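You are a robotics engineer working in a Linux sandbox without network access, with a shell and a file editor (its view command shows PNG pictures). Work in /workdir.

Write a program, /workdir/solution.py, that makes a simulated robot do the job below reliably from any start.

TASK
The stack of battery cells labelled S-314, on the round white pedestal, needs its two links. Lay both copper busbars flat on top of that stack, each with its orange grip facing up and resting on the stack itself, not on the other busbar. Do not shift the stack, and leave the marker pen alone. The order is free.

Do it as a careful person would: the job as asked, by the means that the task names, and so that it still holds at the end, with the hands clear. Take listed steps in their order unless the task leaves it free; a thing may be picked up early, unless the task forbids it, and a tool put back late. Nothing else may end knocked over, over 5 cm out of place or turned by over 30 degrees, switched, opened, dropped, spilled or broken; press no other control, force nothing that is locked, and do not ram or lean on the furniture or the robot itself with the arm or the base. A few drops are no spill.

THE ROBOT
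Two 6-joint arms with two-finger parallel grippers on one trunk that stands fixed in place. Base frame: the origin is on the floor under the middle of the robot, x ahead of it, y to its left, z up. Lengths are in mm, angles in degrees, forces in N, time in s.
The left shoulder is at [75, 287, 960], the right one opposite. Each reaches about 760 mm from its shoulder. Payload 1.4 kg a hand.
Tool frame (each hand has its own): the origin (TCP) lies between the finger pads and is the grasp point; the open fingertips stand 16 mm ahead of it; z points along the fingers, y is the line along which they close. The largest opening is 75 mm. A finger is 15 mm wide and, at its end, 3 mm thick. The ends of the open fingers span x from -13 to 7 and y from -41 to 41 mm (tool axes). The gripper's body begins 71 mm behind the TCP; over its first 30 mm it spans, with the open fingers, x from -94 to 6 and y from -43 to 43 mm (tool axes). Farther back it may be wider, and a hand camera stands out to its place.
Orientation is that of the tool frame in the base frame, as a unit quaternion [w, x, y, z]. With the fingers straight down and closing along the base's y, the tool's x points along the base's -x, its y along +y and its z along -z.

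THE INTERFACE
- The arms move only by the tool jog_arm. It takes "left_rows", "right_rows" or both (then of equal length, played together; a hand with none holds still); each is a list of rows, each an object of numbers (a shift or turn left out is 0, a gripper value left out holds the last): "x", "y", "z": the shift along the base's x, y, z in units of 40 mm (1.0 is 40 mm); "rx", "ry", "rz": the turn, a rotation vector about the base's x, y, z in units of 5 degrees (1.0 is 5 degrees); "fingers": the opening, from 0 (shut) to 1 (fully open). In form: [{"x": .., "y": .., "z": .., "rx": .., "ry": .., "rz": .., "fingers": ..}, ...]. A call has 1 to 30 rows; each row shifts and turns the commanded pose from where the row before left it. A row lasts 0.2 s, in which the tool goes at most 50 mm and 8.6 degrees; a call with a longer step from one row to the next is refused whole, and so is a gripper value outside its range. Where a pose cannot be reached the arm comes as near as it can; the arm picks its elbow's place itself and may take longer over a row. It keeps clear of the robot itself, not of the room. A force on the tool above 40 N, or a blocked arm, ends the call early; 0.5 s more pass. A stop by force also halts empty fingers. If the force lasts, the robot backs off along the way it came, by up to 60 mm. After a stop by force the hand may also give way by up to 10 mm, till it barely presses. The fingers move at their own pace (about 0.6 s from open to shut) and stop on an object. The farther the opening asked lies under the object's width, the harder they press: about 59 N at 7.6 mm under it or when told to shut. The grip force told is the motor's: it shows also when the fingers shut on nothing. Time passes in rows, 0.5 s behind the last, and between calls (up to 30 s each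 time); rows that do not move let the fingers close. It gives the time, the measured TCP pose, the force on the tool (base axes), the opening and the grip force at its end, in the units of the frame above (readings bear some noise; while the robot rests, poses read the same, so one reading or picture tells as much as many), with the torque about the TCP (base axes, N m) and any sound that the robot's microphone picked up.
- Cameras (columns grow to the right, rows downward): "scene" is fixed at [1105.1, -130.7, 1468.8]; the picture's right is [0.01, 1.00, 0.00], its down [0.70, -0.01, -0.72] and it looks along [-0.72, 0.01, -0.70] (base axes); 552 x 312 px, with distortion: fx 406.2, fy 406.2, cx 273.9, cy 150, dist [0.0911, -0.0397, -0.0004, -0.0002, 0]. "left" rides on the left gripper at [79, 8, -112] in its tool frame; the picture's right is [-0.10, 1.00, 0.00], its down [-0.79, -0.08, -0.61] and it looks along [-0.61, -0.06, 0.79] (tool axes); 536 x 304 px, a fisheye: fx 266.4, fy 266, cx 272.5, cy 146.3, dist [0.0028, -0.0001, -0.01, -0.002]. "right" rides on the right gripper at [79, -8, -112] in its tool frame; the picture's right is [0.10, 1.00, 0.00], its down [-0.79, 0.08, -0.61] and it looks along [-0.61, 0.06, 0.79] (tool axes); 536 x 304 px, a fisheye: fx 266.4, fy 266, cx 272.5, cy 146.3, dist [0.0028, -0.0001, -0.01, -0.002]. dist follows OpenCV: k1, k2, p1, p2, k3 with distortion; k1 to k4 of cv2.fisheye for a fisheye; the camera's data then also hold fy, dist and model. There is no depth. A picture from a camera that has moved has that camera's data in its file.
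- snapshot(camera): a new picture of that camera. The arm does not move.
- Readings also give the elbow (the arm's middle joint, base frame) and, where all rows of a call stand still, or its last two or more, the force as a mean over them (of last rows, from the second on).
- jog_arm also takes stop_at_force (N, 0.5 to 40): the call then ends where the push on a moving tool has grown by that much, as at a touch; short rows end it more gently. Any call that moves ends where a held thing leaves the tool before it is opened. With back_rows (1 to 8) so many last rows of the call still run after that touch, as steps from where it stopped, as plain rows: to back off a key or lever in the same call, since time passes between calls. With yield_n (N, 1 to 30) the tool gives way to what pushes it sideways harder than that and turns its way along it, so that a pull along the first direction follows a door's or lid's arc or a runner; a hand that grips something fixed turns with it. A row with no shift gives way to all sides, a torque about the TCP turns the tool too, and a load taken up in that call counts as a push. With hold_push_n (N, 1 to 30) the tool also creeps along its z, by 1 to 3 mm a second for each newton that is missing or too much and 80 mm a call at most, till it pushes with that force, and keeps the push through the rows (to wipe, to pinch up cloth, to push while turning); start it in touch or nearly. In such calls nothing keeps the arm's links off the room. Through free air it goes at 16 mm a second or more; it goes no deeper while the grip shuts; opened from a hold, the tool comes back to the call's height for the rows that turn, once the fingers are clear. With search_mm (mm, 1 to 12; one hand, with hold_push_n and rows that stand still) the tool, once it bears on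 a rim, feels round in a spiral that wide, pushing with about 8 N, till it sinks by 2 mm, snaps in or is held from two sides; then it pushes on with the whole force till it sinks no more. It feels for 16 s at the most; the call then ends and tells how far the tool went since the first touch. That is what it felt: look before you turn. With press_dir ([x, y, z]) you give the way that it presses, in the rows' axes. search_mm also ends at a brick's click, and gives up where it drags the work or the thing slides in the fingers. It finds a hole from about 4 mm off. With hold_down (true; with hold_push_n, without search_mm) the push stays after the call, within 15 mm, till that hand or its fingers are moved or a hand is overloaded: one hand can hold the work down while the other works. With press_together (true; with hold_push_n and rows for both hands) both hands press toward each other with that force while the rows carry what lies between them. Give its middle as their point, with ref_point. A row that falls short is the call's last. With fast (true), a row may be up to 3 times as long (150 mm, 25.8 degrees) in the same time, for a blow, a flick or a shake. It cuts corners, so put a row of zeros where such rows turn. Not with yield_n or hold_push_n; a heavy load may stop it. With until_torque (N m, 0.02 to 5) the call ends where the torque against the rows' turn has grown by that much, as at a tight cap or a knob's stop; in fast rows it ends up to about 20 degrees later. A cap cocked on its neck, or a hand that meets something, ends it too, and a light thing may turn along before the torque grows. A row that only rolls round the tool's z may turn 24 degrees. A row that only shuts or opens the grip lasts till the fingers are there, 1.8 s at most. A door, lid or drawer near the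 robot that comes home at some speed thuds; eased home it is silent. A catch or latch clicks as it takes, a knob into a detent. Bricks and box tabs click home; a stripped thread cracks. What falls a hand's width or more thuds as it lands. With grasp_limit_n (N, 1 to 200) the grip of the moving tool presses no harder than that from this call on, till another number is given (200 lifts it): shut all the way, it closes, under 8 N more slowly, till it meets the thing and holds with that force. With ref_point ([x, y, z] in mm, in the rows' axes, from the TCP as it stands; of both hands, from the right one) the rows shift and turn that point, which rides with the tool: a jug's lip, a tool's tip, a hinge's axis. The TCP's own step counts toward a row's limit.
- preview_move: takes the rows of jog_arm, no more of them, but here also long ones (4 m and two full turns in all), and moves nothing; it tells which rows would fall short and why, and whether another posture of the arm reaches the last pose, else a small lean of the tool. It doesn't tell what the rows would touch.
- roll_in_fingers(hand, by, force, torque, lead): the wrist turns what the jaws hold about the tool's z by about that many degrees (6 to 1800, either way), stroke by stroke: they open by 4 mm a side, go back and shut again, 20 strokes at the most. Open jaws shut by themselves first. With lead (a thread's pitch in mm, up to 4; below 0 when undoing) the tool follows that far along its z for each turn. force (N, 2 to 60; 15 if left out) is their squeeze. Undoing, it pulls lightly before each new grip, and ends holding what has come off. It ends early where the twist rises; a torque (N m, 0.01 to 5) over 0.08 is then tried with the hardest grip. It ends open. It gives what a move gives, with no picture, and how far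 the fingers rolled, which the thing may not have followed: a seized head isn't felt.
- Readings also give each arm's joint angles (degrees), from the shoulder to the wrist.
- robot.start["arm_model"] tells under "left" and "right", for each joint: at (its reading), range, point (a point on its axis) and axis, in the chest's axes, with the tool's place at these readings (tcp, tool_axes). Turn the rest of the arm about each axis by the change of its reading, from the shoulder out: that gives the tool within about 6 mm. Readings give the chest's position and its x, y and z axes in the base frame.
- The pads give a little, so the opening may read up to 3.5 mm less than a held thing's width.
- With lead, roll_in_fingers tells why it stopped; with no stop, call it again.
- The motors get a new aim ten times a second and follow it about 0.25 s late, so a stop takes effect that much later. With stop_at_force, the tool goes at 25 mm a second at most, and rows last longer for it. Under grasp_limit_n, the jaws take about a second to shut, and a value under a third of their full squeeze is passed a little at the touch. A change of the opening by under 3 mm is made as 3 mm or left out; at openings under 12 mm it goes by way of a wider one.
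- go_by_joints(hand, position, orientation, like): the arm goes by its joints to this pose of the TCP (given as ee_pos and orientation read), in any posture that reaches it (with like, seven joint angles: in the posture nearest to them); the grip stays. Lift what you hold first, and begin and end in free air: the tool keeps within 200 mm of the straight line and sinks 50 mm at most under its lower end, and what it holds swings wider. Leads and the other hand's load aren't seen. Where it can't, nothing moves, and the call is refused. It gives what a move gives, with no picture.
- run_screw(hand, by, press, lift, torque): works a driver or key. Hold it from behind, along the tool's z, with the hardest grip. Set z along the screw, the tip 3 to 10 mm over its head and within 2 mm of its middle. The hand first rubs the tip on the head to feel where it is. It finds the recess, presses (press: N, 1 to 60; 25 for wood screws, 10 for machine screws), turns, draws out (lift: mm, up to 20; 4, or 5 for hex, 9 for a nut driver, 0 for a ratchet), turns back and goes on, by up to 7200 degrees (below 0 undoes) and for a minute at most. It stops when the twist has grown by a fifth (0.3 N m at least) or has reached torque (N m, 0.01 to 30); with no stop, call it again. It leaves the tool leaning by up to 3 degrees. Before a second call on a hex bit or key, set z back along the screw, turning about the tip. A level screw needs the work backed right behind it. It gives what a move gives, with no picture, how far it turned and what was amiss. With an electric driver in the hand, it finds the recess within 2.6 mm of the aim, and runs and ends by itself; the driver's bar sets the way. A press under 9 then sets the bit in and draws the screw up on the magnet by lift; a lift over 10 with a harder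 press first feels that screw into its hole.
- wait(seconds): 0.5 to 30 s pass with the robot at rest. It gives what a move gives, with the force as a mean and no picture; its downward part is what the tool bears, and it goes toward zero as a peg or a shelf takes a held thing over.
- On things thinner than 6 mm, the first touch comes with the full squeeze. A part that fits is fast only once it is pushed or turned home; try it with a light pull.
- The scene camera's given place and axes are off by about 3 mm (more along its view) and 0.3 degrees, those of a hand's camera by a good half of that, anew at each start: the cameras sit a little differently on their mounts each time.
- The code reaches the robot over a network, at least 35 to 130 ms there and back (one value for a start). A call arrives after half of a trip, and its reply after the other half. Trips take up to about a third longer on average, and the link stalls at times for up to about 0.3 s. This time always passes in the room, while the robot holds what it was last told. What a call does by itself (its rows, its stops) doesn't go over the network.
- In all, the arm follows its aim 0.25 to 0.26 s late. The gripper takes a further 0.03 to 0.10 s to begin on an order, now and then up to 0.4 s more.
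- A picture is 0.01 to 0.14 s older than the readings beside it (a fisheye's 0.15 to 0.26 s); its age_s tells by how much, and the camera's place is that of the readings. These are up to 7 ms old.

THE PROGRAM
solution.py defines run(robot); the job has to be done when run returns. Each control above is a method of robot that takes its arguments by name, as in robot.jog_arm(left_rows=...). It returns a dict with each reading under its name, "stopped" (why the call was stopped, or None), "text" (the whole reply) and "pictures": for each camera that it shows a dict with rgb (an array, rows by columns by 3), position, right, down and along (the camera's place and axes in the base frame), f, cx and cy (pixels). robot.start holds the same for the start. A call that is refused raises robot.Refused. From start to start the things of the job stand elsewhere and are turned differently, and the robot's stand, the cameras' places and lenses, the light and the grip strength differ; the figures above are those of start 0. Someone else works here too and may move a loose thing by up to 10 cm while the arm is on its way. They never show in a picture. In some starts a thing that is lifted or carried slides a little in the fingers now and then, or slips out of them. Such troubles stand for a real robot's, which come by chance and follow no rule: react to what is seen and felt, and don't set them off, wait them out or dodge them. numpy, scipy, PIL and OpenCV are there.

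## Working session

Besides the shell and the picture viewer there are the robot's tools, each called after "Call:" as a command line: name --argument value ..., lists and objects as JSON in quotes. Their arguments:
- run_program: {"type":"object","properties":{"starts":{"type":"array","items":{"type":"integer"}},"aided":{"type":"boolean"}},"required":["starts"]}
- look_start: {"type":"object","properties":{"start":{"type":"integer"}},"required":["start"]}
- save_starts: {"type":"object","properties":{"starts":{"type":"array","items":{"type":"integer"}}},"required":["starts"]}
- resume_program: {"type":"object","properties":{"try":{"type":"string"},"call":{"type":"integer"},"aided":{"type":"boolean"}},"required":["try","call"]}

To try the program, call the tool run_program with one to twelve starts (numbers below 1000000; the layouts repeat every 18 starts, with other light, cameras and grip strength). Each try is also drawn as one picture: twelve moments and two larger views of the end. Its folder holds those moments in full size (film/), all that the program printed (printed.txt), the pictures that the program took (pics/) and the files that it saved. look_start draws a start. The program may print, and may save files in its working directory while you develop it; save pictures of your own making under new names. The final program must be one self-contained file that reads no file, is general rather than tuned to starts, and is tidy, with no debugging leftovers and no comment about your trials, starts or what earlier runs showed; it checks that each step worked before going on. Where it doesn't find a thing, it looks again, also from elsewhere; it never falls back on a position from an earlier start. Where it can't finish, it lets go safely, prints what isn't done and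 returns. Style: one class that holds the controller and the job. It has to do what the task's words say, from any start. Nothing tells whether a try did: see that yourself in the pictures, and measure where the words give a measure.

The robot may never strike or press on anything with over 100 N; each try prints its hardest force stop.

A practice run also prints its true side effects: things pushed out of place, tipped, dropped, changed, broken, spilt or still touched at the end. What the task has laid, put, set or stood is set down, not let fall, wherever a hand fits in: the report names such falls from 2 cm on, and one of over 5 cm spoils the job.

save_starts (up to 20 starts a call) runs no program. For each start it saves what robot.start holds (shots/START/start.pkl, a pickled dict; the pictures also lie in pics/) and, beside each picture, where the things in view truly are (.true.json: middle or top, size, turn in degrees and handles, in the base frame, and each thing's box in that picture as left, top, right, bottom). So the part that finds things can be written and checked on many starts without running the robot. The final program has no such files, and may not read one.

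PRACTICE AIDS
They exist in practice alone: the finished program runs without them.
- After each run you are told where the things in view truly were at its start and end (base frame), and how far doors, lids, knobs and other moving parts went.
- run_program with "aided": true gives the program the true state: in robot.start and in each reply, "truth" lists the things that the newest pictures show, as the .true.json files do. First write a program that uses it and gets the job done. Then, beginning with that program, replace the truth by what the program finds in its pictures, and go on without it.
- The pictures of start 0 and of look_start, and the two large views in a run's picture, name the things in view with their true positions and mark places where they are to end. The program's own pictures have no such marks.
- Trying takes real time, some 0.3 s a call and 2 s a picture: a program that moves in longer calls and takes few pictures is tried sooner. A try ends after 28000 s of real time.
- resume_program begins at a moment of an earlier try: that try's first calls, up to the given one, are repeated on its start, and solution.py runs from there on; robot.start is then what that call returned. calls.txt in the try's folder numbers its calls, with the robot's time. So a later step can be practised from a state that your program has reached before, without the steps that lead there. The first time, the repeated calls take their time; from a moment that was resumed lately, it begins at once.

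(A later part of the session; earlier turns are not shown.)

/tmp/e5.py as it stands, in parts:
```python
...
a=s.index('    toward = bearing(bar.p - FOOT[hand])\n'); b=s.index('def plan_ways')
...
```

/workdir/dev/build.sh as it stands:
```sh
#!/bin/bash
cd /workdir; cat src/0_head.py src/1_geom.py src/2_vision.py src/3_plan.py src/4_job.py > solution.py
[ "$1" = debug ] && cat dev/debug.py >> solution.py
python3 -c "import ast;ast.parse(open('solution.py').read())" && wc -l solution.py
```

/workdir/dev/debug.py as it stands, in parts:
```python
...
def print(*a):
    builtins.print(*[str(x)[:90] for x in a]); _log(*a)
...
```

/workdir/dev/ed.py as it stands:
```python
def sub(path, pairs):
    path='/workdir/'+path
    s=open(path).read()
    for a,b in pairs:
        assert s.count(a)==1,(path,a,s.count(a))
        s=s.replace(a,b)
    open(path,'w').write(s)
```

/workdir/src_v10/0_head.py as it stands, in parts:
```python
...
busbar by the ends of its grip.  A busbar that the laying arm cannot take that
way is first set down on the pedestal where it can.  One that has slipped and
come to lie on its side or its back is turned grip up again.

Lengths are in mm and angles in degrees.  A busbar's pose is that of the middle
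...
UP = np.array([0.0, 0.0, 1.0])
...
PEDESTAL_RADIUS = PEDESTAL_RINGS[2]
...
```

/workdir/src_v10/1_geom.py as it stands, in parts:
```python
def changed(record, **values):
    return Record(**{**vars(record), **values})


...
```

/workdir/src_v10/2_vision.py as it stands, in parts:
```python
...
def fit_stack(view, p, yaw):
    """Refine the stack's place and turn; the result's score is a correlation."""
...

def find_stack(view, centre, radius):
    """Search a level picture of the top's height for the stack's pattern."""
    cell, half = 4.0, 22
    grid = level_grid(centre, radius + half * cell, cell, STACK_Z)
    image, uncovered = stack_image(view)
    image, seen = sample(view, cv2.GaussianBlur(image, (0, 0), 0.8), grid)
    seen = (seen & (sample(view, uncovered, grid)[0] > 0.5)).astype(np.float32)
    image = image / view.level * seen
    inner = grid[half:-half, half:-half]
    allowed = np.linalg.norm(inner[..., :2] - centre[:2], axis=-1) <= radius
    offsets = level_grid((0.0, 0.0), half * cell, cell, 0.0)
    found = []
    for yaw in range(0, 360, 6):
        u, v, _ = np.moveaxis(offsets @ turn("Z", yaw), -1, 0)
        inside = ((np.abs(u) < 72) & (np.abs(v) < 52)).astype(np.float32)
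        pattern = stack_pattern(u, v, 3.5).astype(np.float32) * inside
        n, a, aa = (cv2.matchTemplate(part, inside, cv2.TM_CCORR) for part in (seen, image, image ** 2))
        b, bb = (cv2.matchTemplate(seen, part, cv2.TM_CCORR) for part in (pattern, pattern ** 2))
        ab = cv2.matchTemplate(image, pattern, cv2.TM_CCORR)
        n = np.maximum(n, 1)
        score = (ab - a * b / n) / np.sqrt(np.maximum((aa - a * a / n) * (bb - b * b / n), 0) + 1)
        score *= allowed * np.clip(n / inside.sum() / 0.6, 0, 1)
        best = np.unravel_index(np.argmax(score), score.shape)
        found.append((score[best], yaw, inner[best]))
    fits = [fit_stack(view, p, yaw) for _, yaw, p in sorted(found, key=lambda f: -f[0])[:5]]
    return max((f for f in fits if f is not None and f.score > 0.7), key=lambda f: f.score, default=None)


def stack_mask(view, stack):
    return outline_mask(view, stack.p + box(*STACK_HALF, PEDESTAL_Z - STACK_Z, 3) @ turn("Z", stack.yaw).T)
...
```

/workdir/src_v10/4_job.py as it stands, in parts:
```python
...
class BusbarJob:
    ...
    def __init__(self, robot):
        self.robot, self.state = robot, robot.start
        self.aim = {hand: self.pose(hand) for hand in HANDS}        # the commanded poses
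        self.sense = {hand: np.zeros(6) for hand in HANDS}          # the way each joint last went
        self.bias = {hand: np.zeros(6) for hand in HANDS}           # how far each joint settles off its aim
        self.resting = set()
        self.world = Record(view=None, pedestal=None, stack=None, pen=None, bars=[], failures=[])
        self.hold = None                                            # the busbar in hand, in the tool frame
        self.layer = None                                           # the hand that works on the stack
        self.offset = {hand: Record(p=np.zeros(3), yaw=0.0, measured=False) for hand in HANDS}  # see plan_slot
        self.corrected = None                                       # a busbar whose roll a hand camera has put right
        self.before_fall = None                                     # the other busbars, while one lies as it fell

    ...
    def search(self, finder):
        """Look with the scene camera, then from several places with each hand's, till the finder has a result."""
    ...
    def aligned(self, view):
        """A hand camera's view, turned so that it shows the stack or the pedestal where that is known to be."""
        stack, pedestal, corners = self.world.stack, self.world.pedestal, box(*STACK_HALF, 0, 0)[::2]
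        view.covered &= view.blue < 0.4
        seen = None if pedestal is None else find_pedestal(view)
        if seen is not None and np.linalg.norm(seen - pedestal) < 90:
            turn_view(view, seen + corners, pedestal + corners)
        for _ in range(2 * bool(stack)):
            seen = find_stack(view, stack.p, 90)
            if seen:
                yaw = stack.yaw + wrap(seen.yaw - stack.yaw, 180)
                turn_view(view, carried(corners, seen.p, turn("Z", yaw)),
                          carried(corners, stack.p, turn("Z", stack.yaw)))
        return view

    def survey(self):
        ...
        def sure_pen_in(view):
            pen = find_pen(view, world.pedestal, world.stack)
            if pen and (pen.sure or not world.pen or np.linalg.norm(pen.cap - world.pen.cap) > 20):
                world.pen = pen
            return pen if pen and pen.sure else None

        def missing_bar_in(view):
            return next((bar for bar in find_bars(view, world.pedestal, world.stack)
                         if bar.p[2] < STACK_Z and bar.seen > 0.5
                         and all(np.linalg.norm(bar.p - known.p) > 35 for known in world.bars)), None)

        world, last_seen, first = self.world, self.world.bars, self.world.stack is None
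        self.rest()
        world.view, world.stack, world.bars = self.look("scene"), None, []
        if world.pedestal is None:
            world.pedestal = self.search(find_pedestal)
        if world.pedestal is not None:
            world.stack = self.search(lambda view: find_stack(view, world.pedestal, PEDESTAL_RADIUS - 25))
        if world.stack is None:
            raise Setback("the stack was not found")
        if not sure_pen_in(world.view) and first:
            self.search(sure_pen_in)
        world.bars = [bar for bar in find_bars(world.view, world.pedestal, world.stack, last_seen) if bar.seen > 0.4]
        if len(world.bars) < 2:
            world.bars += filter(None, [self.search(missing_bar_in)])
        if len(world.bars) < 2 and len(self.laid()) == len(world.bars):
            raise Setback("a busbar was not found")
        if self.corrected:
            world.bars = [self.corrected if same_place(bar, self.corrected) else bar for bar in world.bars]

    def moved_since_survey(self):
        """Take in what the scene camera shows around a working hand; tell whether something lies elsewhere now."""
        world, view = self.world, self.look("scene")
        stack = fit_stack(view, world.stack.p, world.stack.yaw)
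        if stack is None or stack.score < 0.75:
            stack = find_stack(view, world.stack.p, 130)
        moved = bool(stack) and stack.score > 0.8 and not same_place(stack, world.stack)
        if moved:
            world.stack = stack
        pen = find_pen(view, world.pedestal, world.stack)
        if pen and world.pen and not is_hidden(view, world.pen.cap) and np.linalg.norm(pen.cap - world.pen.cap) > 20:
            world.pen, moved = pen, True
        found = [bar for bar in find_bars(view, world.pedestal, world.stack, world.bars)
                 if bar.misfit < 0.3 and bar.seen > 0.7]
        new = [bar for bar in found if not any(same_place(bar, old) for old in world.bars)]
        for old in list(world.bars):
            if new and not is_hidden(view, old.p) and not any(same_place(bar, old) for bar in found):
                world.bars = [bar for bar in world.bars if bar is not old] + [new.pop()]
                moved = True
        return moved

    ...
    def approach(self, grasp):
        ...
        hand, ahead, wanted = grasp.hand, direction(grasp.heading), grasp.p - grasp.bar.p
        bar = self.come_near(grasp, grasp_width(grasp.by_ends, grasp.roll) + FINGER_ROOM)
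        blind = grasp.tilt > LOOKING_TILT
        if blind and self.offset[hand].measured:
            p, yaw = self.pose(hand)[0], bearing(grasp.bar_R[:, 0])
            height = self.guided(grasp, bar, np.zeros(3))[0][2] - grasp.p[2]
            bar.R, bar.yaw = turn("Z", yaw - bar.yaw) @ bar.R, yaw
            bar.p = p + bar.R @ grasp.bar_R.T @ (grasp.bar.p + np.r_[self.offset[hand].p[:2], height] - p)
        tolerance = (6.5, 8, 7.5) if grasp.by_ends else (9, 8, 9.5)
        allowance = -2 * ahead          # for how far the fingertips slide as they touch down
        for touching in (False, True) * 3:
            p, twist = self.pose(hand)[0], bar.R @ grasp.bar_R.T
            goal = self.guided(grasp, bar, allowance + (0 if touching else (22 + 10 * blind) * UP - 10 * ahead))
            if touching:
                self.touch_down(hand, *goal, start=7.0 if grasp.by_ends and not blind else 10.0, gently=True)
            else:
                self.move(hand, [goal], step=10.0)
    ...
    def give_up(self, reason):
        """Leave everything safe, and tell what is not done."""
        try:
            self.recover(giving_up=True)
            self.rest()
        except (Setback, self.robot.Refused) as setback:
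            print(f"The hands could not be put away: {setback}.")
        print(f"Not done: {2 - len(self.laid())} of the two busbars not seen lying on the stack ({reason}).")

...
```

```bash
cd /workdir; cat > /tmp/e1.py <<'E'
exec(open('dev/ed.py').read())
sub('src/2_vision.py',[
('''def find_stack(view, centre, radius):
    """Search a level picture of the top's height for the stack's pattern."""
''','''def find_stack(view, centre, radius, last_seen=None):
    """Search a level picture of the top's height for the stack's pattern.

    Busbars can hide too much of it for the search, so the fit is also begun where the stack was last seen.
    """
'''),
('''    fits = [fit_stack(view, p, yaw) for _, yaw, p in sorted(found, key=lambda f: -f[0])[:5]]
    return max((f for f in fits if f is not None and f.score > 0.7), key=lambda f: f.score, default=None)
''','''    fits = [fit_stack(view, p, yaw) for _, yaw, p in sorted(found, key=lambda f: -f[0])[:5]]
    if last_seen:
        fits.append(fit_stack(view, last_seen.p, last_seen.yaw))
    return max((f for f in fits if f is not None and f.score > 0.7), key=lambda f: f.score, default=None)
'''),
])
sub('src/4_job.py',[
('''        world, last_seen, first = self.world, self.world.bars, self.world.stack is None
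''','''        world, last = self.world, changed(self.world)
'''),
('find_stack(view, world.pedestal, PEDESTAL_RADIUS - 25))','find_stack(view, world.pedestal, PEDESTAL_RADIUS - 25, last.stack))'),
('if not sure_pen_in(world.view) and first:','if not sure_pen_in(world.view) and last.stack is None:'),
('world.stack, last_seen) if bar.seen','world.stack, last.bars) if bar.seen'),
('stack = find_stack(view, world.stack.p, 130)','stack = find_stack(view, world.stack.p, 130, world.stack)'),
('seen = find_stack(view, stack.p, 90)','seen = find_stack(view, stack.p, 90, stack)'),
('tolerance = (6.5, 8, 7.5) if grasp.by_ends else (9, 8, 9.5)','tolerance = np.add((6.5, 8, 7.5) if grasp.by_ends else (9, 8, 9.5), 3 * blind * UP)'),
])
E
python3 /tmp/e1.py; dev/build.sh debug; grep -vE "aligned|measure_held|correct" runs/059_start5120/log.txt | awk '($1+0>85 && $1+0<200) || /Setback/' | cut -c1-200 | sed -E 's/stack \[.*laid=True \|//' | head -40
```

```text
1505 solution.py
Setback: stopped in row 10 (right hand): the held thing left the tool; the commanded pose is now the measured one.
Setback: the busbar is not where it was seen.
88 touch_down err [ 0.9 -1.7  1.1] str438 [492 -96 777 y-131 t0] [624 116 777 y-135 t0]
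88 sight d[ 2.5 -3.3  8.3] E[2.1 2.4 0.3] miss[ 1.2 -2.2  0.8] r0 m0.04 str439 [492 -96 777 y-131 t0] [624 116 777 y-135 t0]
91 check_hold [10.4 -0.7 16.6] rot[ 0.2 -1.9 -2.6] w42.9 [489 -96 810 y-132 t1] [624 116 777 y-135 t0]
94 check_hold [ 9.8 -0.8 17.7] rot[ 1.6 -0.8 -1.5] w42.9 [556 -41 807 y-96 t1] [624 116 777 y-135 t0]
94 hover [560. -48. 770.] y264 tilt 43 cost 11 err [-1.8  1.9 -5.9] [556 -41 807 y-96 t1] [624 116 777 y-135 t0]
101 touch_down err [ 1.4 -3.7  0.3] str476 [561 -44 778 y-94 t1] [624 116 777 y-135 t0]
104 let_go  [561 -44 777 y-94 t0] [624 116 777 y-135 t0]
111 survey stack [758.7 -74.8] y-141 [623.2 110.1 770. ] y45 r0 m0.08 s1.14 | [559.4 -49.5 770. ] y85 r0 m0.09 s1.03 [561 -44 777 y-94 t0] [624 116 777 y-135 t0]
111 choose_grasp right ends=True ends cost 3 head 355 tilt 45 layer right [561 -44 777 y-94 t0] [624 116 777 y-135 t0]
118 sight d[ 7.2  7.3 -1.3] E[1.8 4.  1.4] miss[-60.   -3.6  39. ] r0 m0.05 str387 [561 -44 777 y-94 t0] [624 116 777 y-135 t0]
120 sight d[ 7.4  4.8 -1. ] E[1.9 4.3 1.4] miss[-11.4  -1.   25. ] r0 m0.06 str429 [561 -44 777 y-94 t0] [624 116 777 y-135 t0]
125 touch_down err [4.7 0.3 4.3] str435 [561 -44 777 y-93 t0] [624 116 777 y-135 t0]
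125 sight d[6.5 4.9 0.5] E[1.8 4.3 2.2] miss[ 5.4 -0.3  4. ] r0 m0.11 str437 [561 -44 777 y-93 t0] [624 116 777 y-135 t0]
129 check_hold [15.  -2.4 18.9] rot[ 1.1 -2.2 -1.9] w42.9 [560 -45 810 y-94 t0] [624 116 777 y-135 t0]
134 check_hold [14.6 -1.9 18.6] rot[ 0.5 -2.5 -2.6] w42.9 [746 -82 900 y-52 t31] [624 116 777 y-135 t0]
134 hover [748.9 -82.7 861. ] y-51 tilt 74 cost 10 err [ 0.7 -1.5 -4.9] [746 -82 900 y-52 t31] [624 116 777 y-135 t0]
140 touch_down err [ 1.1 -1.3  5.3] str494 [747 -83 875 y-53 t31] [624 116 777 y-135 t0]
148 touch_down err [-0.6  1.1 -0.4] str498 [748 -77 874 y-51 t32] [624 116 777 y-135 t0]
151 let_go  [750 -76 868 y-53 t0] [624 116 777 y-135 t0]
158 survey  [623.2 110.1 770. ] y45 r0 m0.08 s1.14 [750 -76 868 y-53 t0] [624 116 777 y-135 t0]
158 choose_grasp left ends=True ends cost 16 head 315 tilt 45 layer right [750 -76 868 y-53 t0] [624 116 777 y-135 t0]
164 sight d[ 5.2 -0.2  6.4] E[ 3.2  3.  -2.3] miss[-54.7  -4.4  31.6] r0 m0.04 str411 [750 -76 868 y-53 t0] [624 116 777 y-135 t0]
166 sight d[5.2 0.3 5.2] E[ 3.4  3.5 -1.6] miss[-10.9   1.   24.9] r0 m0.04 str455 [750 -76 868 y-53 t0] [624 116 777 y-135 t0]
172 touch_down err [ 4.  -3.5  2.7] str459 [750 -76 868 y-53 t0] [624 116 777 y-135 t0]
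172 sight d[4.5 1.2 7. ] E[ 3.4  3.5 -1.6] miss[ 6.1 -0.5  2.1] r0 m0.05 str460 [750 -76 868 y-53 t0] [624 116 777 y-135 t0]
176 check_hold [14.4 -1.6 16.5] rot[ 3.3 -2.6 -2.8] w42.9 [750 -76 868 y-53 t0] [621 117 809 y-135 t1]
179 check_hold [14.4 -1.1 16.6] rot[ 2.5 -2.4 -3.2] w42.9 [750 -76 868 y-53 t0] [575 19 810 y-93 t3]
179 hover [580.  12. 770.] y264 tilt 43 cost 12 err [-3.   0.2 -3.3] [750 -76 868 y-53 t0] [575 19 810 y-93 t3]
186 touch_down err [ 3.2 -2.9  1.5] str463 [750 -76 868 y-53 t0] [580 14 779 y-94 t2]
189 let_go  [750 -76 868 y-53 t0] [580 14 777 y-94 t0]
195 survey  [579.5   8.5 770. ] y85 r0 m0.09 s1.05 [750 -76 868 y-53 t0] [580 14 777 y-94 t0]
195 choose_grasp right ends=True ends cost 4 head 355 tilt 45 layer right [750 -76 868 y-53 t0] [580 14 777 y-94 t0]
Setback: stopped in row 1 (right hand): the held thing left the tool; the commanded pose is now the measured one.
Setback: stopped in row 5 (right hand): the held thing left the tool; the commanded pose is now the measured one.
```

Call:
run_program --starts '[5105,5127,5128,5129,5130,5131,5132,5133,5134,5135,5136,5137]' --aided true

```text
start 5105: the program ran to its end; ended at 129 s after 89 calls; force stops 0; side effects: none; picture: runs/060_start5105/film.png
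truly, at the start (base frame, mm): copper busbar middle [523.0, -34.0, 777.0], turned 124.0 degrees; cell stack middle [703.0, -130.0, 818.0], turned 110.0 degrees; copper busbar middle [491.0, 101.0, 777.0], turned -150.0 degrees; marker pen middle [641.0, 76.0, 779.0], turned -135.0 degrees
truly, at the end (base frame, mm): copper busbar middle [727.0, -126.0, 871.0], turned 106.0 degrees; cell stack middle [703.0, -130.0, 818.0], turned 110.0 degrees; copper busbar middle [683.0, -125.0, 871.0], turned -75.0 degrees
Both busbars lie on the stack.

start 5127: the program ran to its end; ended at 124 s after 90 calls; force stops 0; side effects: none; picture: runs/060_start5127/film.png
truly, at the start (base frame, mm): copper busbar middle [509.0, -71.0, 777.0], turned -100.0 degrees; cell stack middle [678.0, -141.0, 818.0], turned 126.0 degrees; copper busbar middle [445.0, 72.0, 777.0], turned 94.0 degrees
truly, at the end (base frame, mm): copper busbar middle [671.0, -132.0, 868.0], turned -139.0 degrees; cell stack middle [678.0, -141.0, 818.0], turned 126.0 degrees; copper busbar middle [647.0, -99.0, 873.0], turned 35.0 degrees
Setback: something has been moved.
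Both busbars lie on the stack.

start 5128: the program ran to its end; ended at 134 s after 93 calls; force stops 0; side effects: none; picture: runs/060_start5128/film.png
truly, at the start (base frame, mm): copper busbar middle [500.0, -63.0, 777.0], turned -20.0 degrees; cell stack middle [716.0, 52.0, 818.0], turned -133.0 degrees; copper busbar middle [536.0, 144.0, 777.0], turned -16.0 degrees
truly, at the end (base frame, mm): copper busbar middle [702.0, 38.0, 868.0], turned -46.0 degrees; cell stack middle [716.0, 52.0, 818.0], turned -133.0 degrees; copper busbar middle [679.0, 4.0, 873.0], turned -43.0 degrees
Both busbars lie on the stack.

start 5129: the program ran to its end; ended at 156 s after 111 calls; force stops 0; side effects: none; picture: runs/060_start5129/film.png
truly, at the start (base frame, mm): copper busbar middle [583.0, 76.0, 777.0], turned -32.0 degrees; cell stack middle [631.0, -97.0, 818.0], turned -180.0 degrees; copper busbar middle [433.0, 75.0, 777.0], turned 176.0 degrees
truly, at the end (base frame, mm): copper busbar middle [611.0, -97.0, 868.0], turned -84.0 degrees; cell stack middle [631.0, -97.0, 818.0], turned -180.0 degrees; copper busbar middle [651.0, -94.0, 868.0], turned 97.0 degrees
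Setback: something has been moved.
Both busbars lie on the stack.

start 5130: the program ran to its end; ended at 153 s after 98 calls; force stops 0; side effects: none; picture: runs/060_start5130/film.png
truly, at the start (base frame, mm): copper busbar middle [622.0, -148.0, 777.0], turned 113.0 degrees; cell stack middle [767.0, -100.0, 818.0], turned 161.0 degrees; copper busbar middle [506.0, 136.0, 777.0], turned 58.0 degrees
truly, at the end (base frame, mm): copper busbar middle [760.0, -96.0, 868.0], turned 80.0 degrees; cell stack middle [767.0, -100.0, 818.0], turned 161.0 degrees; copper busbar middle [718.0, -84.0, 873.0], turned 73.0 degrees
Both busbars lie on the stack.

start 5131: the program ran to its end; ended at 165 s after 116 calls; force stops 0; side effects: none; picture: runs/060_start5131/film.png
truly, at the start (base frame, mm): copper busbar middle [535.0, 85.0, 777.0], turned -167.0 degrees; cell stack middle [650.0, -109.0, 818.0], turned 56.0 degrees; copper busbar middle [593.0, 160.0, 777.0], turned -15.0 degrees
truly, at the end (base frame, mm): copper busbar middle [661.0, -100.0, 868.0], turned -37.0 degrees; cell stack middle [650.0, -109.0, 818.0], turned 56.0 degrees; copper busbar middle [639.0, -130.0, 868.0], turned -34.0 degrees
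Both busbars lie on the stack.

start 5132: the program ran to its end; ended at 381 s after 266 calls; force stops 0; side effects: none; picture: runs/060_start5132/film.png
truly, at the start (base frame, mm): copper busbar middle [483.0, -42.0, 777.0], turned 127.0 degrees; cell stack middle [692.0, -13.0, 818.0], turned 99.0 degrees; copper busbar middle [559.0, 112.0, 777.0], turned 170.0 degrees; marker pen middle [668.0, 181.0, 779.0], turned -135.0 degrees
truly, at the end (base frame, mm): copper busbar middle [708.0, 1.0, 871.0], turned 115.0 degrees; cell stack middle [692.0, -13.0, 818.0], turned 99.0 degrees; copper busbar middle [674.0, -30.0, 871.0], turned -65.0 degrees
Setback: stopped in row 10 (right hand): the held thing left the tool; the commanded pose 
Setback: something has been moved.
Setback: stopped in row 5 (right hand): the held thing left the tool; the commanded pose i
Setback: stopped in row 4 (right hand): the held thing left the tool; the commanded pose i
Setback: the busbar lies another way up than it seemed from afar.
Both busbars lie on the stack.

start 5133: the program ran to its end; ended at 151 s after 115 calls; force stops 0; side effects: none; picture: runs/060_start5133/film.png
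truly, at the start (base frame, mm): copper busbar middle [491.0, -65.0, 777.0], turned 124.0 degrees; cell stack middle [790.0, -177.0, 818.0], turned -176.0 degrees; copper busbar middle [469.0, 33.0, 777.0], turned -131.0 degrees
truly, at the end (base frame, mm): copper busbar middle [780.0, -178.0, 868.0], turned 93.0 degrees; cell stack middle [790.0, -177.0, 818.0], turned -176.0 degrees; copper busbar middle [737.0, -179.0, 873.0], turned 94.0 degrees
Both busbars lie on the stack.

start 5134: the program ran to its end; ended at 203 s after 129 calls; force stops 0; side effects: none; picture: runs/060_start5134/film.png
truly, at the start (base frame, mm): copper busbar middle [655.0, -211.0, 777.0], turned -141.0 degrees; cell stack middle [808.0, -135.0, 818.0], turned 45.0 degrees; copper busbar middle [579.0, -5.0, 777.0], turned 84.0 degrees
truly, at the end (base frame, mm): copper busbar middle [760.0, -168.0, 873.0], turned -55.0 degrees; cell stack middle [808.0, -135.0, 818.0], turned 45.0 degrees; copper busbar middle [798.0, -140.0, 868.0], turned 117.0 degrees
Setback: something has been moved.
Setback: stopped in row 5 (right hand): the held thing left the tool; the commanded pose i
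Setback: stopped in row 1 (right hand): the held thing left the tool; the commanded pose i
Both busbars lie on the stack.

start 5135: the program ran to its end; ended at 291 s after 187 calls; force stops 0; side effects: none; picture: runs/060_start5135/film.png
truly, at the start (base frame, mm): copper busbar middle [670.0, 50.0, 777.0], turned 23.0 degrees; cell stack middle [786.0, -48.0, 818.0], turned -134.0 degrees; copper busbar middle [508.0, 44.0, 777.0], turned -121.0 degrees
truly, at the end (base frame, mm): copper busbar middle [743.0, -77.0, 873.0], turned -49.0 degrees; cell stack middle [786.0, -48.0, 818.0], turned -134.0 degrees; copper busbar middle [778.0, -60.0, 868.0], turned -57.0 degrees
Setback: stopped in row 5 (left hand): the held thing left the tool; the commanded pose is
Setback: stopped in row 6 (right hand): the held thing left the tool; the commanded pose i
Setback: stopped in row 17 (right hand): the held thing left the tool; the commanded pose 
Both busbars lie on the stack.

start 5136: the program ran to its end; ended at 141 s after 84 calls; force stops 0; side effects: none; picture: runs/060_start5136/film.png
truly, at the start (base frame, mm): copper busbar middle [472.0, -37.0, 777.0], turned -2.0 degrees; cell stack middle [692.0, -27.0, 818.0], turned 27.0 degrees; copper busbar middle [537.0, 60.0, 777.0], turned 85.0 degrees; marker pen middle [643.0, 77.0, 779.0], turned -135.0 degrees
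truly, at the end (base frame, mm): copper busbar middle [704.0, -16.0, 868.0], turned -65.0 degrees; cell stack middle [692.0, -27.0, 818.0], turned 27.0 degrees; copper busbar middle [668.0, -35.0, 868.0], turned 117.0 degrees
Both busbars lie on the stack.

start 5137: the program ran to its end; ended at 232 s after 149 calls; force stops 0; side effects: none; picture: runs/060_start5137/film.png
truly, at the start (base frame, mm): copper busbar middle [530.0, 72.0, 777.0], turned -60.0 degrees; cell stack middle [681.0, -62.0, 818.0], turned 80.0 degrees; copper busbar middle [596.0, 107.0, 777.0], turned 158.0 degrees
truly, at the end (base frame, mm): copper busbar middle [659.0, -75.0, 871.0], turned -82.0 degrees; cell stack middle [681.0, -62.0, 818.0], turned 80.0 degrees; copper busbar middle [690.0, -47.0, 871.0], turned 98.0 degrees
Setback: stopped in row 9 (right hand): the held thing left the tool; the commanded pose i
Setback: the busbar lies another way up than it seemed from afar.
Setback: the busbar lies another way up than it seemed from afar.
Both busbars lie on the stack.
```

```bash
cd /workdir; cat > dev/forces.py <<'E'
import glob,re,sys,numpy as np
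out=[]
for r in sys.argv[1:]:
  for d in glob.glob(f'/workdir/runs/{r}_*'):
    for l in open(d+'/cmd.txt'):
        F=np.array(eval(re.search(r'F (\[.*?\])',l)[1])); lead=np.array([float(x) for x in re.search(r'lead \[(.*?)\]',l)[1].split()])
        out.append((np.linalg.norm(F),np.linalg.norm(lead),d[-13:],' '.join(l.split()[:3]),F,lead))
for k in (0,1):
    for o in sorted(out,key=lambda o:-o[k])[:7]: print(f'{o[0]:.0f}N {o[1]:.0f}mm',*o[2:])
    print()
E
python3 dev/forces.py 054 055 058 059 060; grep -c TEXT runs/0{54,55,58,59,60}_*/log.txt | grep -v ':0'; grep -B4 -A1 "row 1 " runs/060_start5134/log.txt runs/059_start5120/log.txt -h | cut -c1-200
```

```text
18N 3mm 059_start5117 246 move/travel/hover/lay right [-17.6  -3.4   0. ] [ 2.1 -0.1 -1.6]
18N 4mm 054_start5081 186 move/touch_down/set_down/lay right [-17.1  -3.8   2.3] [1.9 3.1 1.6]
18N 3mm 054_start5088 85 touch_down/approach/take/step right [-17.3  -3.1   1.1] [-1.3  1.8 -2.2]
17N 15mm 059_start5117 196 touch_down/approach/take/step right [-14.4  -8.4   4.5] [ -4.7   0.1 -14.4]
17N 7mm 058_start5112 34 touch_down/set_down/lay/step right [-15.7  -6.6   2.6] [ 0.3  0.6 -7.3]
17N 7mm 054_start5091 47 touch_down/set_down/lay/step left [-14.8   8.    1.2] [ 1.6 -1.1  7. ]
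16N 4mm 054_start5089 55 touch_down/set_down/lay/step right [15.1  5.6 -2.6] [-0.   1.9  3.7]

4N 27mm 054_start5088 54 move/lift/lay/step/work right [ 1.8  0.  -3.2] [ 2.3  0.1 27.4]
4N 27mm 055_start5098 38 move/lift/lay/step/work right [ 2.2 -0.2 -2.9] [ 1.3  0.2 26.6]
3N 27mm 055_start5081 116 move/lift/lay/step/work right [ 1.7 -0.3 -2.9] [ 3.1  1.  26.4]
3N 26mm 060_start5133 46 move/lift/lay/step/work right [ 0.7 -0.1 -3. ] [ 3.6  1.  26.1]
3N 26mm 060_start5134 119 move/lift/lay/step/work right [-0.4  0.1 -3. ] [ 3.4 -0.1 25.7]
2N 26mm 059_start5125 41 move/lift/lay/step/work right [ 1.   0.4 -1.9] [ 3.2  0.5 25.7]
9N 26mm 059_start5120 142 move/lift/lay/step/work right [ 8.   1.9 -3.8] [ 1.2  0.4 25.8]

144 sight d[13.   9.7 -4.7] E[ 0.8 -2.6  0.4] miss[-15.4  -2.   18. ] r0 m0.01 str449 [655 -211 777 y-141 t0] [798 -140 868 y117 t0]
150 touch_down err [-2.6  0.2  6.8] str457 [655 -211 777 y-141 t0] [798 -140 868 y117 t0]
150 sight d[14.6  9.9 -4.2] E[ 0.8 -2.6  0.7] miss[-5.8  2.5  5.8] r0 m0.02 str456 [655 -211 777 y-141 t0] [798 -140 868 y117 t0]
Setback: stopped in row 5 (right hand): the held thing left the tool; the commanded pose is now the measured one.
Setback: stopped in row 1 (right hand): the held thing left the tool; the commanded pose is now the measured one.
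161 survey stack [ 802.7 -136.6] y45 [ 793.4 -141.4  863.5] y117 r0 m0.06 s1.16 mg10 way[  8.8 -34.6 -32.5] laid=True | [ 654.9 -202.2  770. ] y50 r0 m0.11 s0.57 [660 -201 777 y-125 t0] [798 -140 868 
--
205 sight d[ 7.1  5.3 -0.1] E[2.1 5.3 1.2] miss[-9.6 -0.1 24.2] r0 m0.04 str483 [750 -76 868 y-53 t0] [580 14 777 y-94 t0]
210 touch_down err [ 4.3 -0.2  5.3] str488 [750 -76 868 y-53 t0] [580 14 777 y-94 t0]
210 sight d[8.4 5.3 0.8] E[2.1 5.3 1.2] miss[ 3.  -0.8  5.5] r0 m0.06 str489 [750 -76 868 y-53 t0] [580 14 777 y-94 t0]
213 check_hold [14.4 -2.9 23.8] rot[  1.9 -19.6  -2.2] w44.2 [750 -76 868 y-53 t0] [591 18 785 y-100 t115]
Setback: stopped in row 1 (right hand): the held thing left the tool; the commanded pose is now the measured one.
222 survey stack [758.5 -75. ] y-141 [748.2 -80.1 863.5] y127 r0 m0.06 s1.18 mg12 way[ 19.3 -33.3 -44.3] laid=True | [592.1  11.2 770. ] y78 r-90 m0.16 s1.05 [750 -76 868 y-53 t0] [593 17 782 y-102 t9
```

```bash
cd /workdir; rm -rf src_v11; cp -r src src_v11; dev/build.sh; awk 'length>120{print FILENAME": "FNR": "length}' solution.py; python3 - <<'E'
import ast,re
s=open('/workdir/solution.py').read(); t=ast.parse(s)
names=[]
for n in t.body:
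    if isinstance(n,(ast.FunctionDef,ast.ClassDef)): names.append(n.name)
    if isinstance(n,ast.ClassDef): names+=[m.name for m in n.body if isinstance(m,ast.FunctionDef)]
    if isinstance(n,ast.Assign): names+=[x.id for tt in n.targets for x in ast.walk(tt) if isinstance(x,ast.Name)]
print('unused:',[n for n in names if len(re.findall(r'\b'+n+r'\b',s))<2])
for f in ast.walk(t):
    if isinstance(f,ast.FunctionDef):
        st={x.id for x in ast.walk(f) if isinstance(x,ast.Name) and isinstance(x.ctx,ast.Store)}|{a.arg for a in f.args.args}
        ld={x.id for x in ast.walk(f) if isinstance(x,ast.Name) and isinstance(x.ctx,ast.Load)}
        if st-ld-{'_','self'}: print(f.name,st-ld)
print([ (i+1,l.strip()) for i,l in enumerate(s.splitlines()) if re.search(r'truth|open\(|\btrial|\bstart[s ]?\d|debug|TODO',l)])
E
sed -n '/^def plan_grasp/,/^def nominal_hold/p' solution.py
```

```text
1437 solution.py
unused: ['__init__', 'run']
[(257, 'trial = residuals(x + move * steps)'), (258, 'if trial @ trial < r @ r:'), (259, 'x, r, damping = x + move * steps, trial, damping / 5')]
def plan_grasp(world, bar, hand, by_ends):
    """The best way for this hand to take the busbar by the ends of its grip, or by its sides.

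    An upturned one is taken near one end and well leaning, so that it can be stood on the other end.
    """
    tilts = [tilt for tilt in working_tilts(bar) if tilt >= 45 or bar.roll != 180]
    backs = (0,) if by_ends else {0: (0, 14, 24, 34), 180: (28, 34)}.get(bar.roll, (0, 12))
    flip, skew, tilt, back = combinations((0, 180), (0, -12, 12), tilts, backs)
    heading = bar.yaw + flip + 90 * by_ends + skew
    p, R = grasp_poses(bar.p - back[:, None] * direction(heading), heading, tilt, by_ends)
    opening = grasp_width(by_ends, bar.roll) + FINGER_ROOM
    cost = approach_cost(hand, [p], R, viewpoint(p, heading), opening, obstacles(world, bar))
    cost += 2.5 * np.abs(skew) + 0.012 * back ** 2 + 0.015 * lack(tilt, 45) + 8 * (tilt > 45) * (bar.p[2] < STACK_Z)
    i = np.argmin(cost)
    return Record(cost=cost[i], bar=bar, hand=hand, by_ends=by_ends, heading=heading[i], tilt=tilt[i], p=p[i], R=R[i],
                  bar_R=turn("Z", bar.yaw + flip[i]), roll=-bar.roll if flip[i] and bar.roll % 180 else bar.roll,
                  kind="ends" if by_ends else "sides", stroke=None)


def best_stroke(world, bar, hand, kind, heading, tilt, stroke, lands, cost):
    """The best of these strokes of the shut fingers, which take the busbar to about where it lands.

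    A stroke's points are given as shifts from the pose with the fingertips under the busbar's middle.
    """
    (p, R), things = grasp_poses(bar.p, heading, tilt, False), obstacles(world, bar)
    cost = cost + approach_cost(hand, p + stroke, R, viewpoint(p, heading), 0.0, things) + 0.015 * lack(tilt, 45)
    cost += 0.4 * lack(clearance(carried(BAR_OUTLINE, lands, bar.R), things), 0)
    cost[np.linalg.norm((lands - world.pedestal)[:, :2], axis=1) > PEDESTAL_RADIUS - 30] = np.inf
    i = np.argmin(cost)
    return Record(cost=cost[i], bar=bar, hand=hand, by_ends=False, heading=heading[i], tilt=tilt[i], p=p[i], R=R[i],
                  bar_R=bar.R, roll=bar.roll, kind=kind, stroke=stroke[:, i])


def plan_push(world, bar, hand, topple):
    """A stroke that topples a busbar from its side, or else swings it to point toward the arm.

    A toppling stroke ends rising, as the fingers' friction would hold the busbar down.
    """
    toward = bearing(bar.p - FOOT[hand])
    along, short, skew, tilt = combinations((0, -15, 15, -30, 30) if topple else (-34, 34), (0, 10, 20, 30),
                                            (0, -20, 20, -40, 40), working_tilts(bar))
    heading, side = toward + skew, np.full(len(along), bar.roll) if topple else wrap(toward - bar.yaw, 180) * along
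    way = np.outer(np.sign(side), direction(bar.yaw + 90))
    middle = np.outer(along + 8 * np.cos(np.radians(heading - bar.yaw)), direction(bar.yaw)) + 5 * UP
    end = middle + (32 - short[:, None]) * way
    stroke = np.array([middle - 40 * way, end - 28 * way, end + 22 * topple * UP])
    pulling = np.maximum(-np.sum(way * direction(heading), 1), 0)
    cost = 70 - 35 * topple + 0.01 * along ** 2 + 0.05 * short ** 2 + 0.5 * pulling * tilt
    lands = bar.p + (20 + 30 * topple - short[:, None]) * way
    return best_stroke(world, bar, hand, "topple" if topple else "swing", heading, tilt, stroke, lands, cost)


def plan_drag(world, bar, hand):
    """A stroke that presses on a busbar's top and draws it toward the arm, out of a tight or far place."""
    along, swerve, skew, tilt = combinations((0, -14, 14), (0, -35, 35, -70, 70), (0, -20, 20), working_tilts(bar))
    heading = bearing(bar.p - FOOT[hand]) + skew
    top, way = np.outer(along, direction(bar.yaw)) + bar_height(bar.roll) * UP, -55 * direction(heading + swerve)
    stroke = np.array([top + 10 * UP, top - 3 * UP, top - 11 * UP, top - 11 * UP + way])
    room = clearance(carried(BAR_OUTLINE, bar.p + way, bar.R), obstacles(world, bar))
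    cost = 80 + 0.02 * along ** 2 + 0.002 * swerve ** 2 + 0.01 * lack(room, 45)
    return best_stroke(world, bar, hand, "drag", heading, tilt, stroke, bar.p + way, cost)


def plan_ways(world, bar, hand):
    """This hand's ways to get on with a busbar, as it lies."""
    ways = [plan_grasp(world, bar, hand, by_ends=False)]
    ways.append(plan_push(world, bar, hand, topple=False) if bar.roll else plan_grasp(world, bar, hand, by_ends=True))
    if bar.roll % 180:
        ways.append(plan_push(world, bar, hand, topple=True))
    if bar.p[2] < STACK_Z:
        ways.append(plan_drag(world, bar, hand))
    return ways


def nominal_hold(hand):
```

```bash
cd /workdir; cat > /tmp/e1.py <<'E'
exec(open('dev/ed.py').read())
sub('src/2_vision.py',[
('''            trial = residuals(x + move * steps)
            if trial @ trial < r @ r:
                x, r, damping = x + move * steps, trial, damping / 5
''','''            new = residuals(x + move * steps)
            if new @ new < r @ r:
                x, r, damping = x + move * steps, new, damping / 5
''')])
sub('src/0_head.py',[
('''way is first set down on the pedestal where it can.  One that has slipped and
come to lie on its side or its back is turned grip up again.
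''','''way is first set down on the pedestal where it can.  One that has slipped is
taken anew; if need be, it is first drawn into the open and turned grip up.
''')])
sub('src/4_job.py',[
('''        self.robot, self.state = robot, robot.start
''','''        self.robot, self.state = robot, robot.start
        self.troubles = (Setback, robot.Refused, np.linalg.LinAlgError, cv2.error)
'''),
('''        except (Setback, self.robot.Refused) as setback:
            print(f"The hands''','''        except self.troubles as setback:
            print(f"The hands'''),
('''            except (Setback, self.robot.Refused) as setback:
                print(f"Setback''','''            except self.troubles as setback:
                print(f"Setback'''),
])
E
python3 /tmp/e1.py; dev/build.sh; tail -45 solution.py; md5sum solution.py
```

```text
1438 solution.py
        """Do the next thing that is needed; gives True once both busbars are seen in place."""
        if self.hold is None:
            self.survey()
            if len(self.laid()) == 2:
                return True
            grasp = self.choose_grasp()
            if grasp.stroke is not None:
                self.push(grasp)
                return False
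            self.take(grasp)
        if self.hold.hand == self.layer and self.hold.by_ends:
            self.lay()
        else:
            self.set_aside()
        return False

    def give_up(self, reason):
        """Leave everything safe, and tell what is not done."""
        try:
            self.recover(giving_up=True)
            self.rest()
        except self.troubles as setback:
            print(f"The hands could not be put away: {setback}.")
        print(f"Not done: {2 - len(self.laid())} of the two busbars not seen lying on the stack ({reason}).")

    def work(self):
        setbacks = []
        for _ in range(MOST_STEPS):
            try:
                if setbacks:
                    self.recover()
                if self.step():
                    print("Both busbars lie on the stack.")
                    return
                setbacks = []
            except self.troubles as setback:
                print(f"Setback: {setback}.")
                setbacks.append(str(setback))
                if setbacks.count(setbacks[-1]) >= MOST_REPEATS:
                    break
        self.give_up(setbacks[-1] if setbacks else "it took too many tries")


def run(robot):
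    BusbarJob(robot).work()
078d17de69e2caa3bcaabfde58b58acf  solution.py
```

Call:
run_program --starts '[216,217,218,219,220,221,222,223,224,225,226,227]'

```text
start 216: the program ran to its end; ended at 342 s after 172 calls; force stops 0; side effects: none; picture: runs/061_start216/film.png
truly, at the start (base frame, mm): copper busbar middle [622.0, -148.0, 777.0], turned 113.0 degrees; cell stack middle [767.0, -100.0, 818.0], turned 161.0 degrees; copper busbar middle [506.0, 136.0, 777.0], turned 58.0 degrees; marker pen middle [665.0, 100.0, 779.0], turned -135.0 degrees
truly, at the end (base frame, mm): copper busbar middle [751.0, -94.0, 868.0], turned 75.0 degrees; cell stack middle [767.0, -100.0, 818.0], turned 161.0 degrees; copper busbar middle [714.0, -90.0, 873.0], turned 73.0 degrees
Setback: the busbar is not where it was seen.
Setback: the busbar lies another way up than it seemed from afar.
Setback: something has been moved.
Setback: something has been moved.
Setback: something has been moved.
Setback: something has been moved.
Both busbars lie on the stack.

start 217: the program ran to its end; ended at 144 s after 97 calls; force stops 0; side effects: none; picture: runs/061_start217/film.png
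truly, at the start (base frame, mm): copper busbar middle [535.0, 85.0, 777.0], turned -168.0 degrees; cell stack middle [650.0, -110.0, 818.0], turned 56.0 degrees; copper busbar middle [593.0, 160.0, 777.0], turned -15.0 degrees
truly, at the end (base frame, mm): copper busbar middle [658.0, -99.0, 868.0], turned 142.0 degrees; cell stack middle [650.0, -110.0, 818.0], turned 56.0 degrees; copper busbar middle [616.0, -152.0, 873.0], turned -33.0 degrees
Setback: something has been moved.
Both busbars lie on the stack.

start 218: the program ran to its end; ended at 171 s after 114 calls; force stops 0; side effects: none; picture: runs/061_start218/film.png
truly, at the start (base frame, mm): copper busbar middle [483.0, -42.0, 777.0], turned 127.0 degrees; cell stack middle [692.0, -13.0, 818.0], turned 99.0 degrees; copper busbar middle [559.0, 112.0, 777.0], turned 170.0 degrees; marker pen middle [668.0, 181.0, 779.0], turned -135.0 degrees
truly, at the end (base frame, mm): copper busbar middle [707.0, -24.0, 871.0], turned 110.0 degrees; cell stack middle [692.0, -13.0, 818.0], turned 99.0 degrees; copper busbar middle [665.0, -31.0, 871.0], turned 104.0 degrees
Setback: the busbar is not where it was seen.
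Both busbars lie on the stack.

start 219: the program ran to its end; ended at 145 s after 113 calls; force stops 0; side effects: none; picture: runs/061_start219/film.png
truly, at the start (base frame, mm): copper busbar middle [491.0, -65.0, 777.0], turned 124.0 degrees; cell stack middle [790.0, -177.0, 818.0], turned -176.0 degrees; copper busbar middle [469.0, 33.0, 777.0], turned -131.0 degrees
truly, at the end (base frame, mm): copper busbar middle [779.0, -177.0, 868.0], turned 93.0 degrees; cell stack middle [790.0, -177.0, 818.0], turned -176.0 degrees; copper busbar middle [739.0, -182.0, 873.0], turned -87.0 degrees
Both busbars lie on the stack.

start 220: the program ran to its end; ended at 300 s after 198 calls; force stops 0; side effects: none; picture: runs/061_start220/film.png
truly, at the start (base frame, mm): copper busbar middle [655.0, -211.0, 777.0], turned -141.0 degrees; cell stack middle [808.0, -135.0, 818.0], turned 45.0 degrees; copper busbar middle [579.0, -5.0, 777.0], turned 84.0 degrees
truly, at the end (base frame, mm): copper busbar middle [766.0, -164.0, 873.0], turned 126.0 degrees; cell stack middle [808.0, -135.0, 818.0], turned 45.0 degrees; copper busbar middle [799.0, -143.0, 868.0], turned 119.0 degrees
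Setback: something has been moved.
Setback: stopped in row 5 (right hand): the held thing left the tool; the commanded pose is now the measured one.
Setback: stopped in row 5 (right hand): the held thing left the tool; the commanded pose is now the measured one.
Setback: stopped in row 5 (right hand): the held thing left the tool; the commanded pose is now the measured one.
Both busbars lie on the stack.

start 221: the program ran to its end; ended at 207 s after 145 calls; force stops 0; side effects: none; picture: runs/061_start221/film.png
truly, at the start (base frame, mm): copper busbar middle [670.0, 50.0, 777.0], turned 23.0 degrees; cell stack middle [786.0, -48.0, 818.0], turned -134.0 degrees; copper busbar middle [508.0, 44.0, 777.0], turned -121.0 degrees
truly, at the end (base frame, mm): copper busbar middle [743.0, -77.0, 873.0], turned 137.0 degrees; cell stack middle [786.0, -48.0, 818.0], turned -134.0 degrees; copper busbar middle [782.0, -52.0, 868.0], turned -61.0 degrees
Setback: the busbar is not where it was seen.
Both busbars lie on the stack.

start 222: the program ran to its end; ended at 140 s after 91 calls; force stops 0; side effects: none; picture: runs/061_start222/film.png
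truly, at the start (base frame, mm): copper busbar middle [472.0, -37.0, 777.0], turned -2.0 degrees; cell stack middle [692.0, -27.0, 818.0], turned 27.0 degrees; copper busbar middle [537.0, 59.0, 777.0], turned 85.0 degrees
truly, at the end (base frame, mm): copper busbar middle [708.0, -17.0, 868.0], turned -65.0 degrees; cell stack middle [692.0, -27.0, 818.0], turned 27.0 degrees; copper busbar middle [670.0, -35.0, 868.0], turned 118.0 degrees
Setback: something has been moved.
Both busbars lie on the stack.

start 223: the program ran to its end; ended at 369 s after 239 calls; force stops 0; side effects: none; picture: runs/061_start223/film.png
truly, at the start (base frame, mm): copper busbar middle [530.0, 72.0, 777.0], turned -60.0 degrees; cell stack middle [681.0, -61.0, 818.0], turned 80.0 degrees; copper busbar middle [596.0, 107.0, 777.0], turned 158.0 degrees
truly, at the end (base frame, mm): copper busbar middle [695.0, -75.0, 871.0], turned -115.0 degrees; cell stack middle [681.0, -61.0, 818.0], turned 80.0 degrees; copper busbar middle [664.0, -48.0, 871.0], turned -115.0 degrees
Setback: stopped in row 5 (left hand): the held thing left the tool; the commanded pose is now the measured one.
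Setback: stopped in row 10 (left hand): the held thing left the tool; the commanded pose is now the measured one.
Setback: the busbar lies another way up than it seemed from afar.
Setback: stopped in row 5 (right hand): the held thing left the tool; the commanded pose is now the measured one.
Setback: the busbar lies another way up than it seemed from afar.
Both busbars lie on the stack.

start 224: the program ran to its end; ended at 366 s after 244 calls; force stops 0; side effects: none; picture: runs/061_start224/film.png
truly, at the start (base frame, mm): copper busbar middle [537.0, -99.0, 777.0], turned -158.0 degrees; cell stack middle [760.0, -70.0, 818.0], turned -141.0 degrees; copper busbar middle [624.0, 116.0, 777.0], turned -135.0 degrees
truly, at the end (base frame, mm): copper busbar middle [749.0, -80.0, 868.0], turned -53.0 degrees; cell stack middle [760.0, -70.0, 818.0], turned -141.0 degrees; copper busbar middle [716.0, -102.0, 873.0], turned 130.0 degrees
Setback: stopped in row 5 (right hand): the held thing left the tool; the commanded pose is now the measured one.
Setback: stopped in row 4 (left hand): the held thing left the tool; the commanded pose is now the measured one.
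Setback: the busbar lies another way up than it seemed from afar.
Both busbars lie on the stack.

start 225: the program ran to its end; ended at 183 s after 122 calls; force stops 0; side effects: none; picture: runs/061_start225/film.png
truly, at the start (base frame, mm): copper busbar middle [569.0, 57.0, 777.0], turned 53.0 degrees; cell stack middle [713.0, -107.0, 818.0], turned 65.0 degrees; copper busbar middle [549.0, 156.0, 777.0], turned -78.0 degrees
truly, at the end (base frame, mm): copper busbar middle [734.0, -100.0, 871.0], turned 85.0 degrees; cell stack middle [713.0, -107.0, 818.0], turned 65.0 degrees; copper busbar middle [693.0, -113.0, 871.0], turned -95.0 degrees
Both busbars lie on the stack.

start 226: the program ran to its end; ended at 213 s after 147 calls; force stops 0; side effects: none; picture: runs/061_start226/film.png
truly, at the start (base frame, mm): copper busbar middle [659.0, -18.0, 777.0], turned -165.0 degrees; cell stack middle [685.0, -225.0, 818.0], turned 37.0 degrees; copper busbar middle [579.0, 47.0, 777.0], turned -101.0 degrees
truly, at the end (base frame, mm): copper busbar middle [671.0, -239.0, 868.0], turned -59.0 degrees; cell stack middle [685.0, -225.0, 818.0], turned 37.0 degrees; copper busbar middle [703.0, -218.0, 868.0], turned -59.0 degrees
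Setback: something has been moved.
Setback: stopped in row 5 (left hand): the held thing left the tool; the commanded pose is now the measured one.
Both busbars lie on the stack.

start 227: the program ran to its end; ended at 199 s after 137 calls; force stops 0; side effects: none; picture: runs/061_start227/film.png
truly, at the start (base frame, mm): copper busbar middle [523.0, -34.0, 777.0], turned 124.0 degrees; cell stack middle [703.0, -130.0, 818.0], turned 110.0 degrees; copper busbar middle [491.0, 101.0, 777.0], turned -150.0 degrees; marker pen middle [641.0, 76.0, 779.0], turned -135.0 degrees
truly, at the end (base frame, mm): copper busbar middle [730.0, -130.0, 871.0], turned 105.0 degrees; cell stack middle [703.0, -130.0, 818.0], turned 110.0 degrees; copper busbar middle [687.0, -126.0, 871.0], turned -80.0 degrees
Setback: stopped in row 5 (right hand): the held thing left the tool; the commanded pose is now the measured one.
Both busbars lie on the stack.
```

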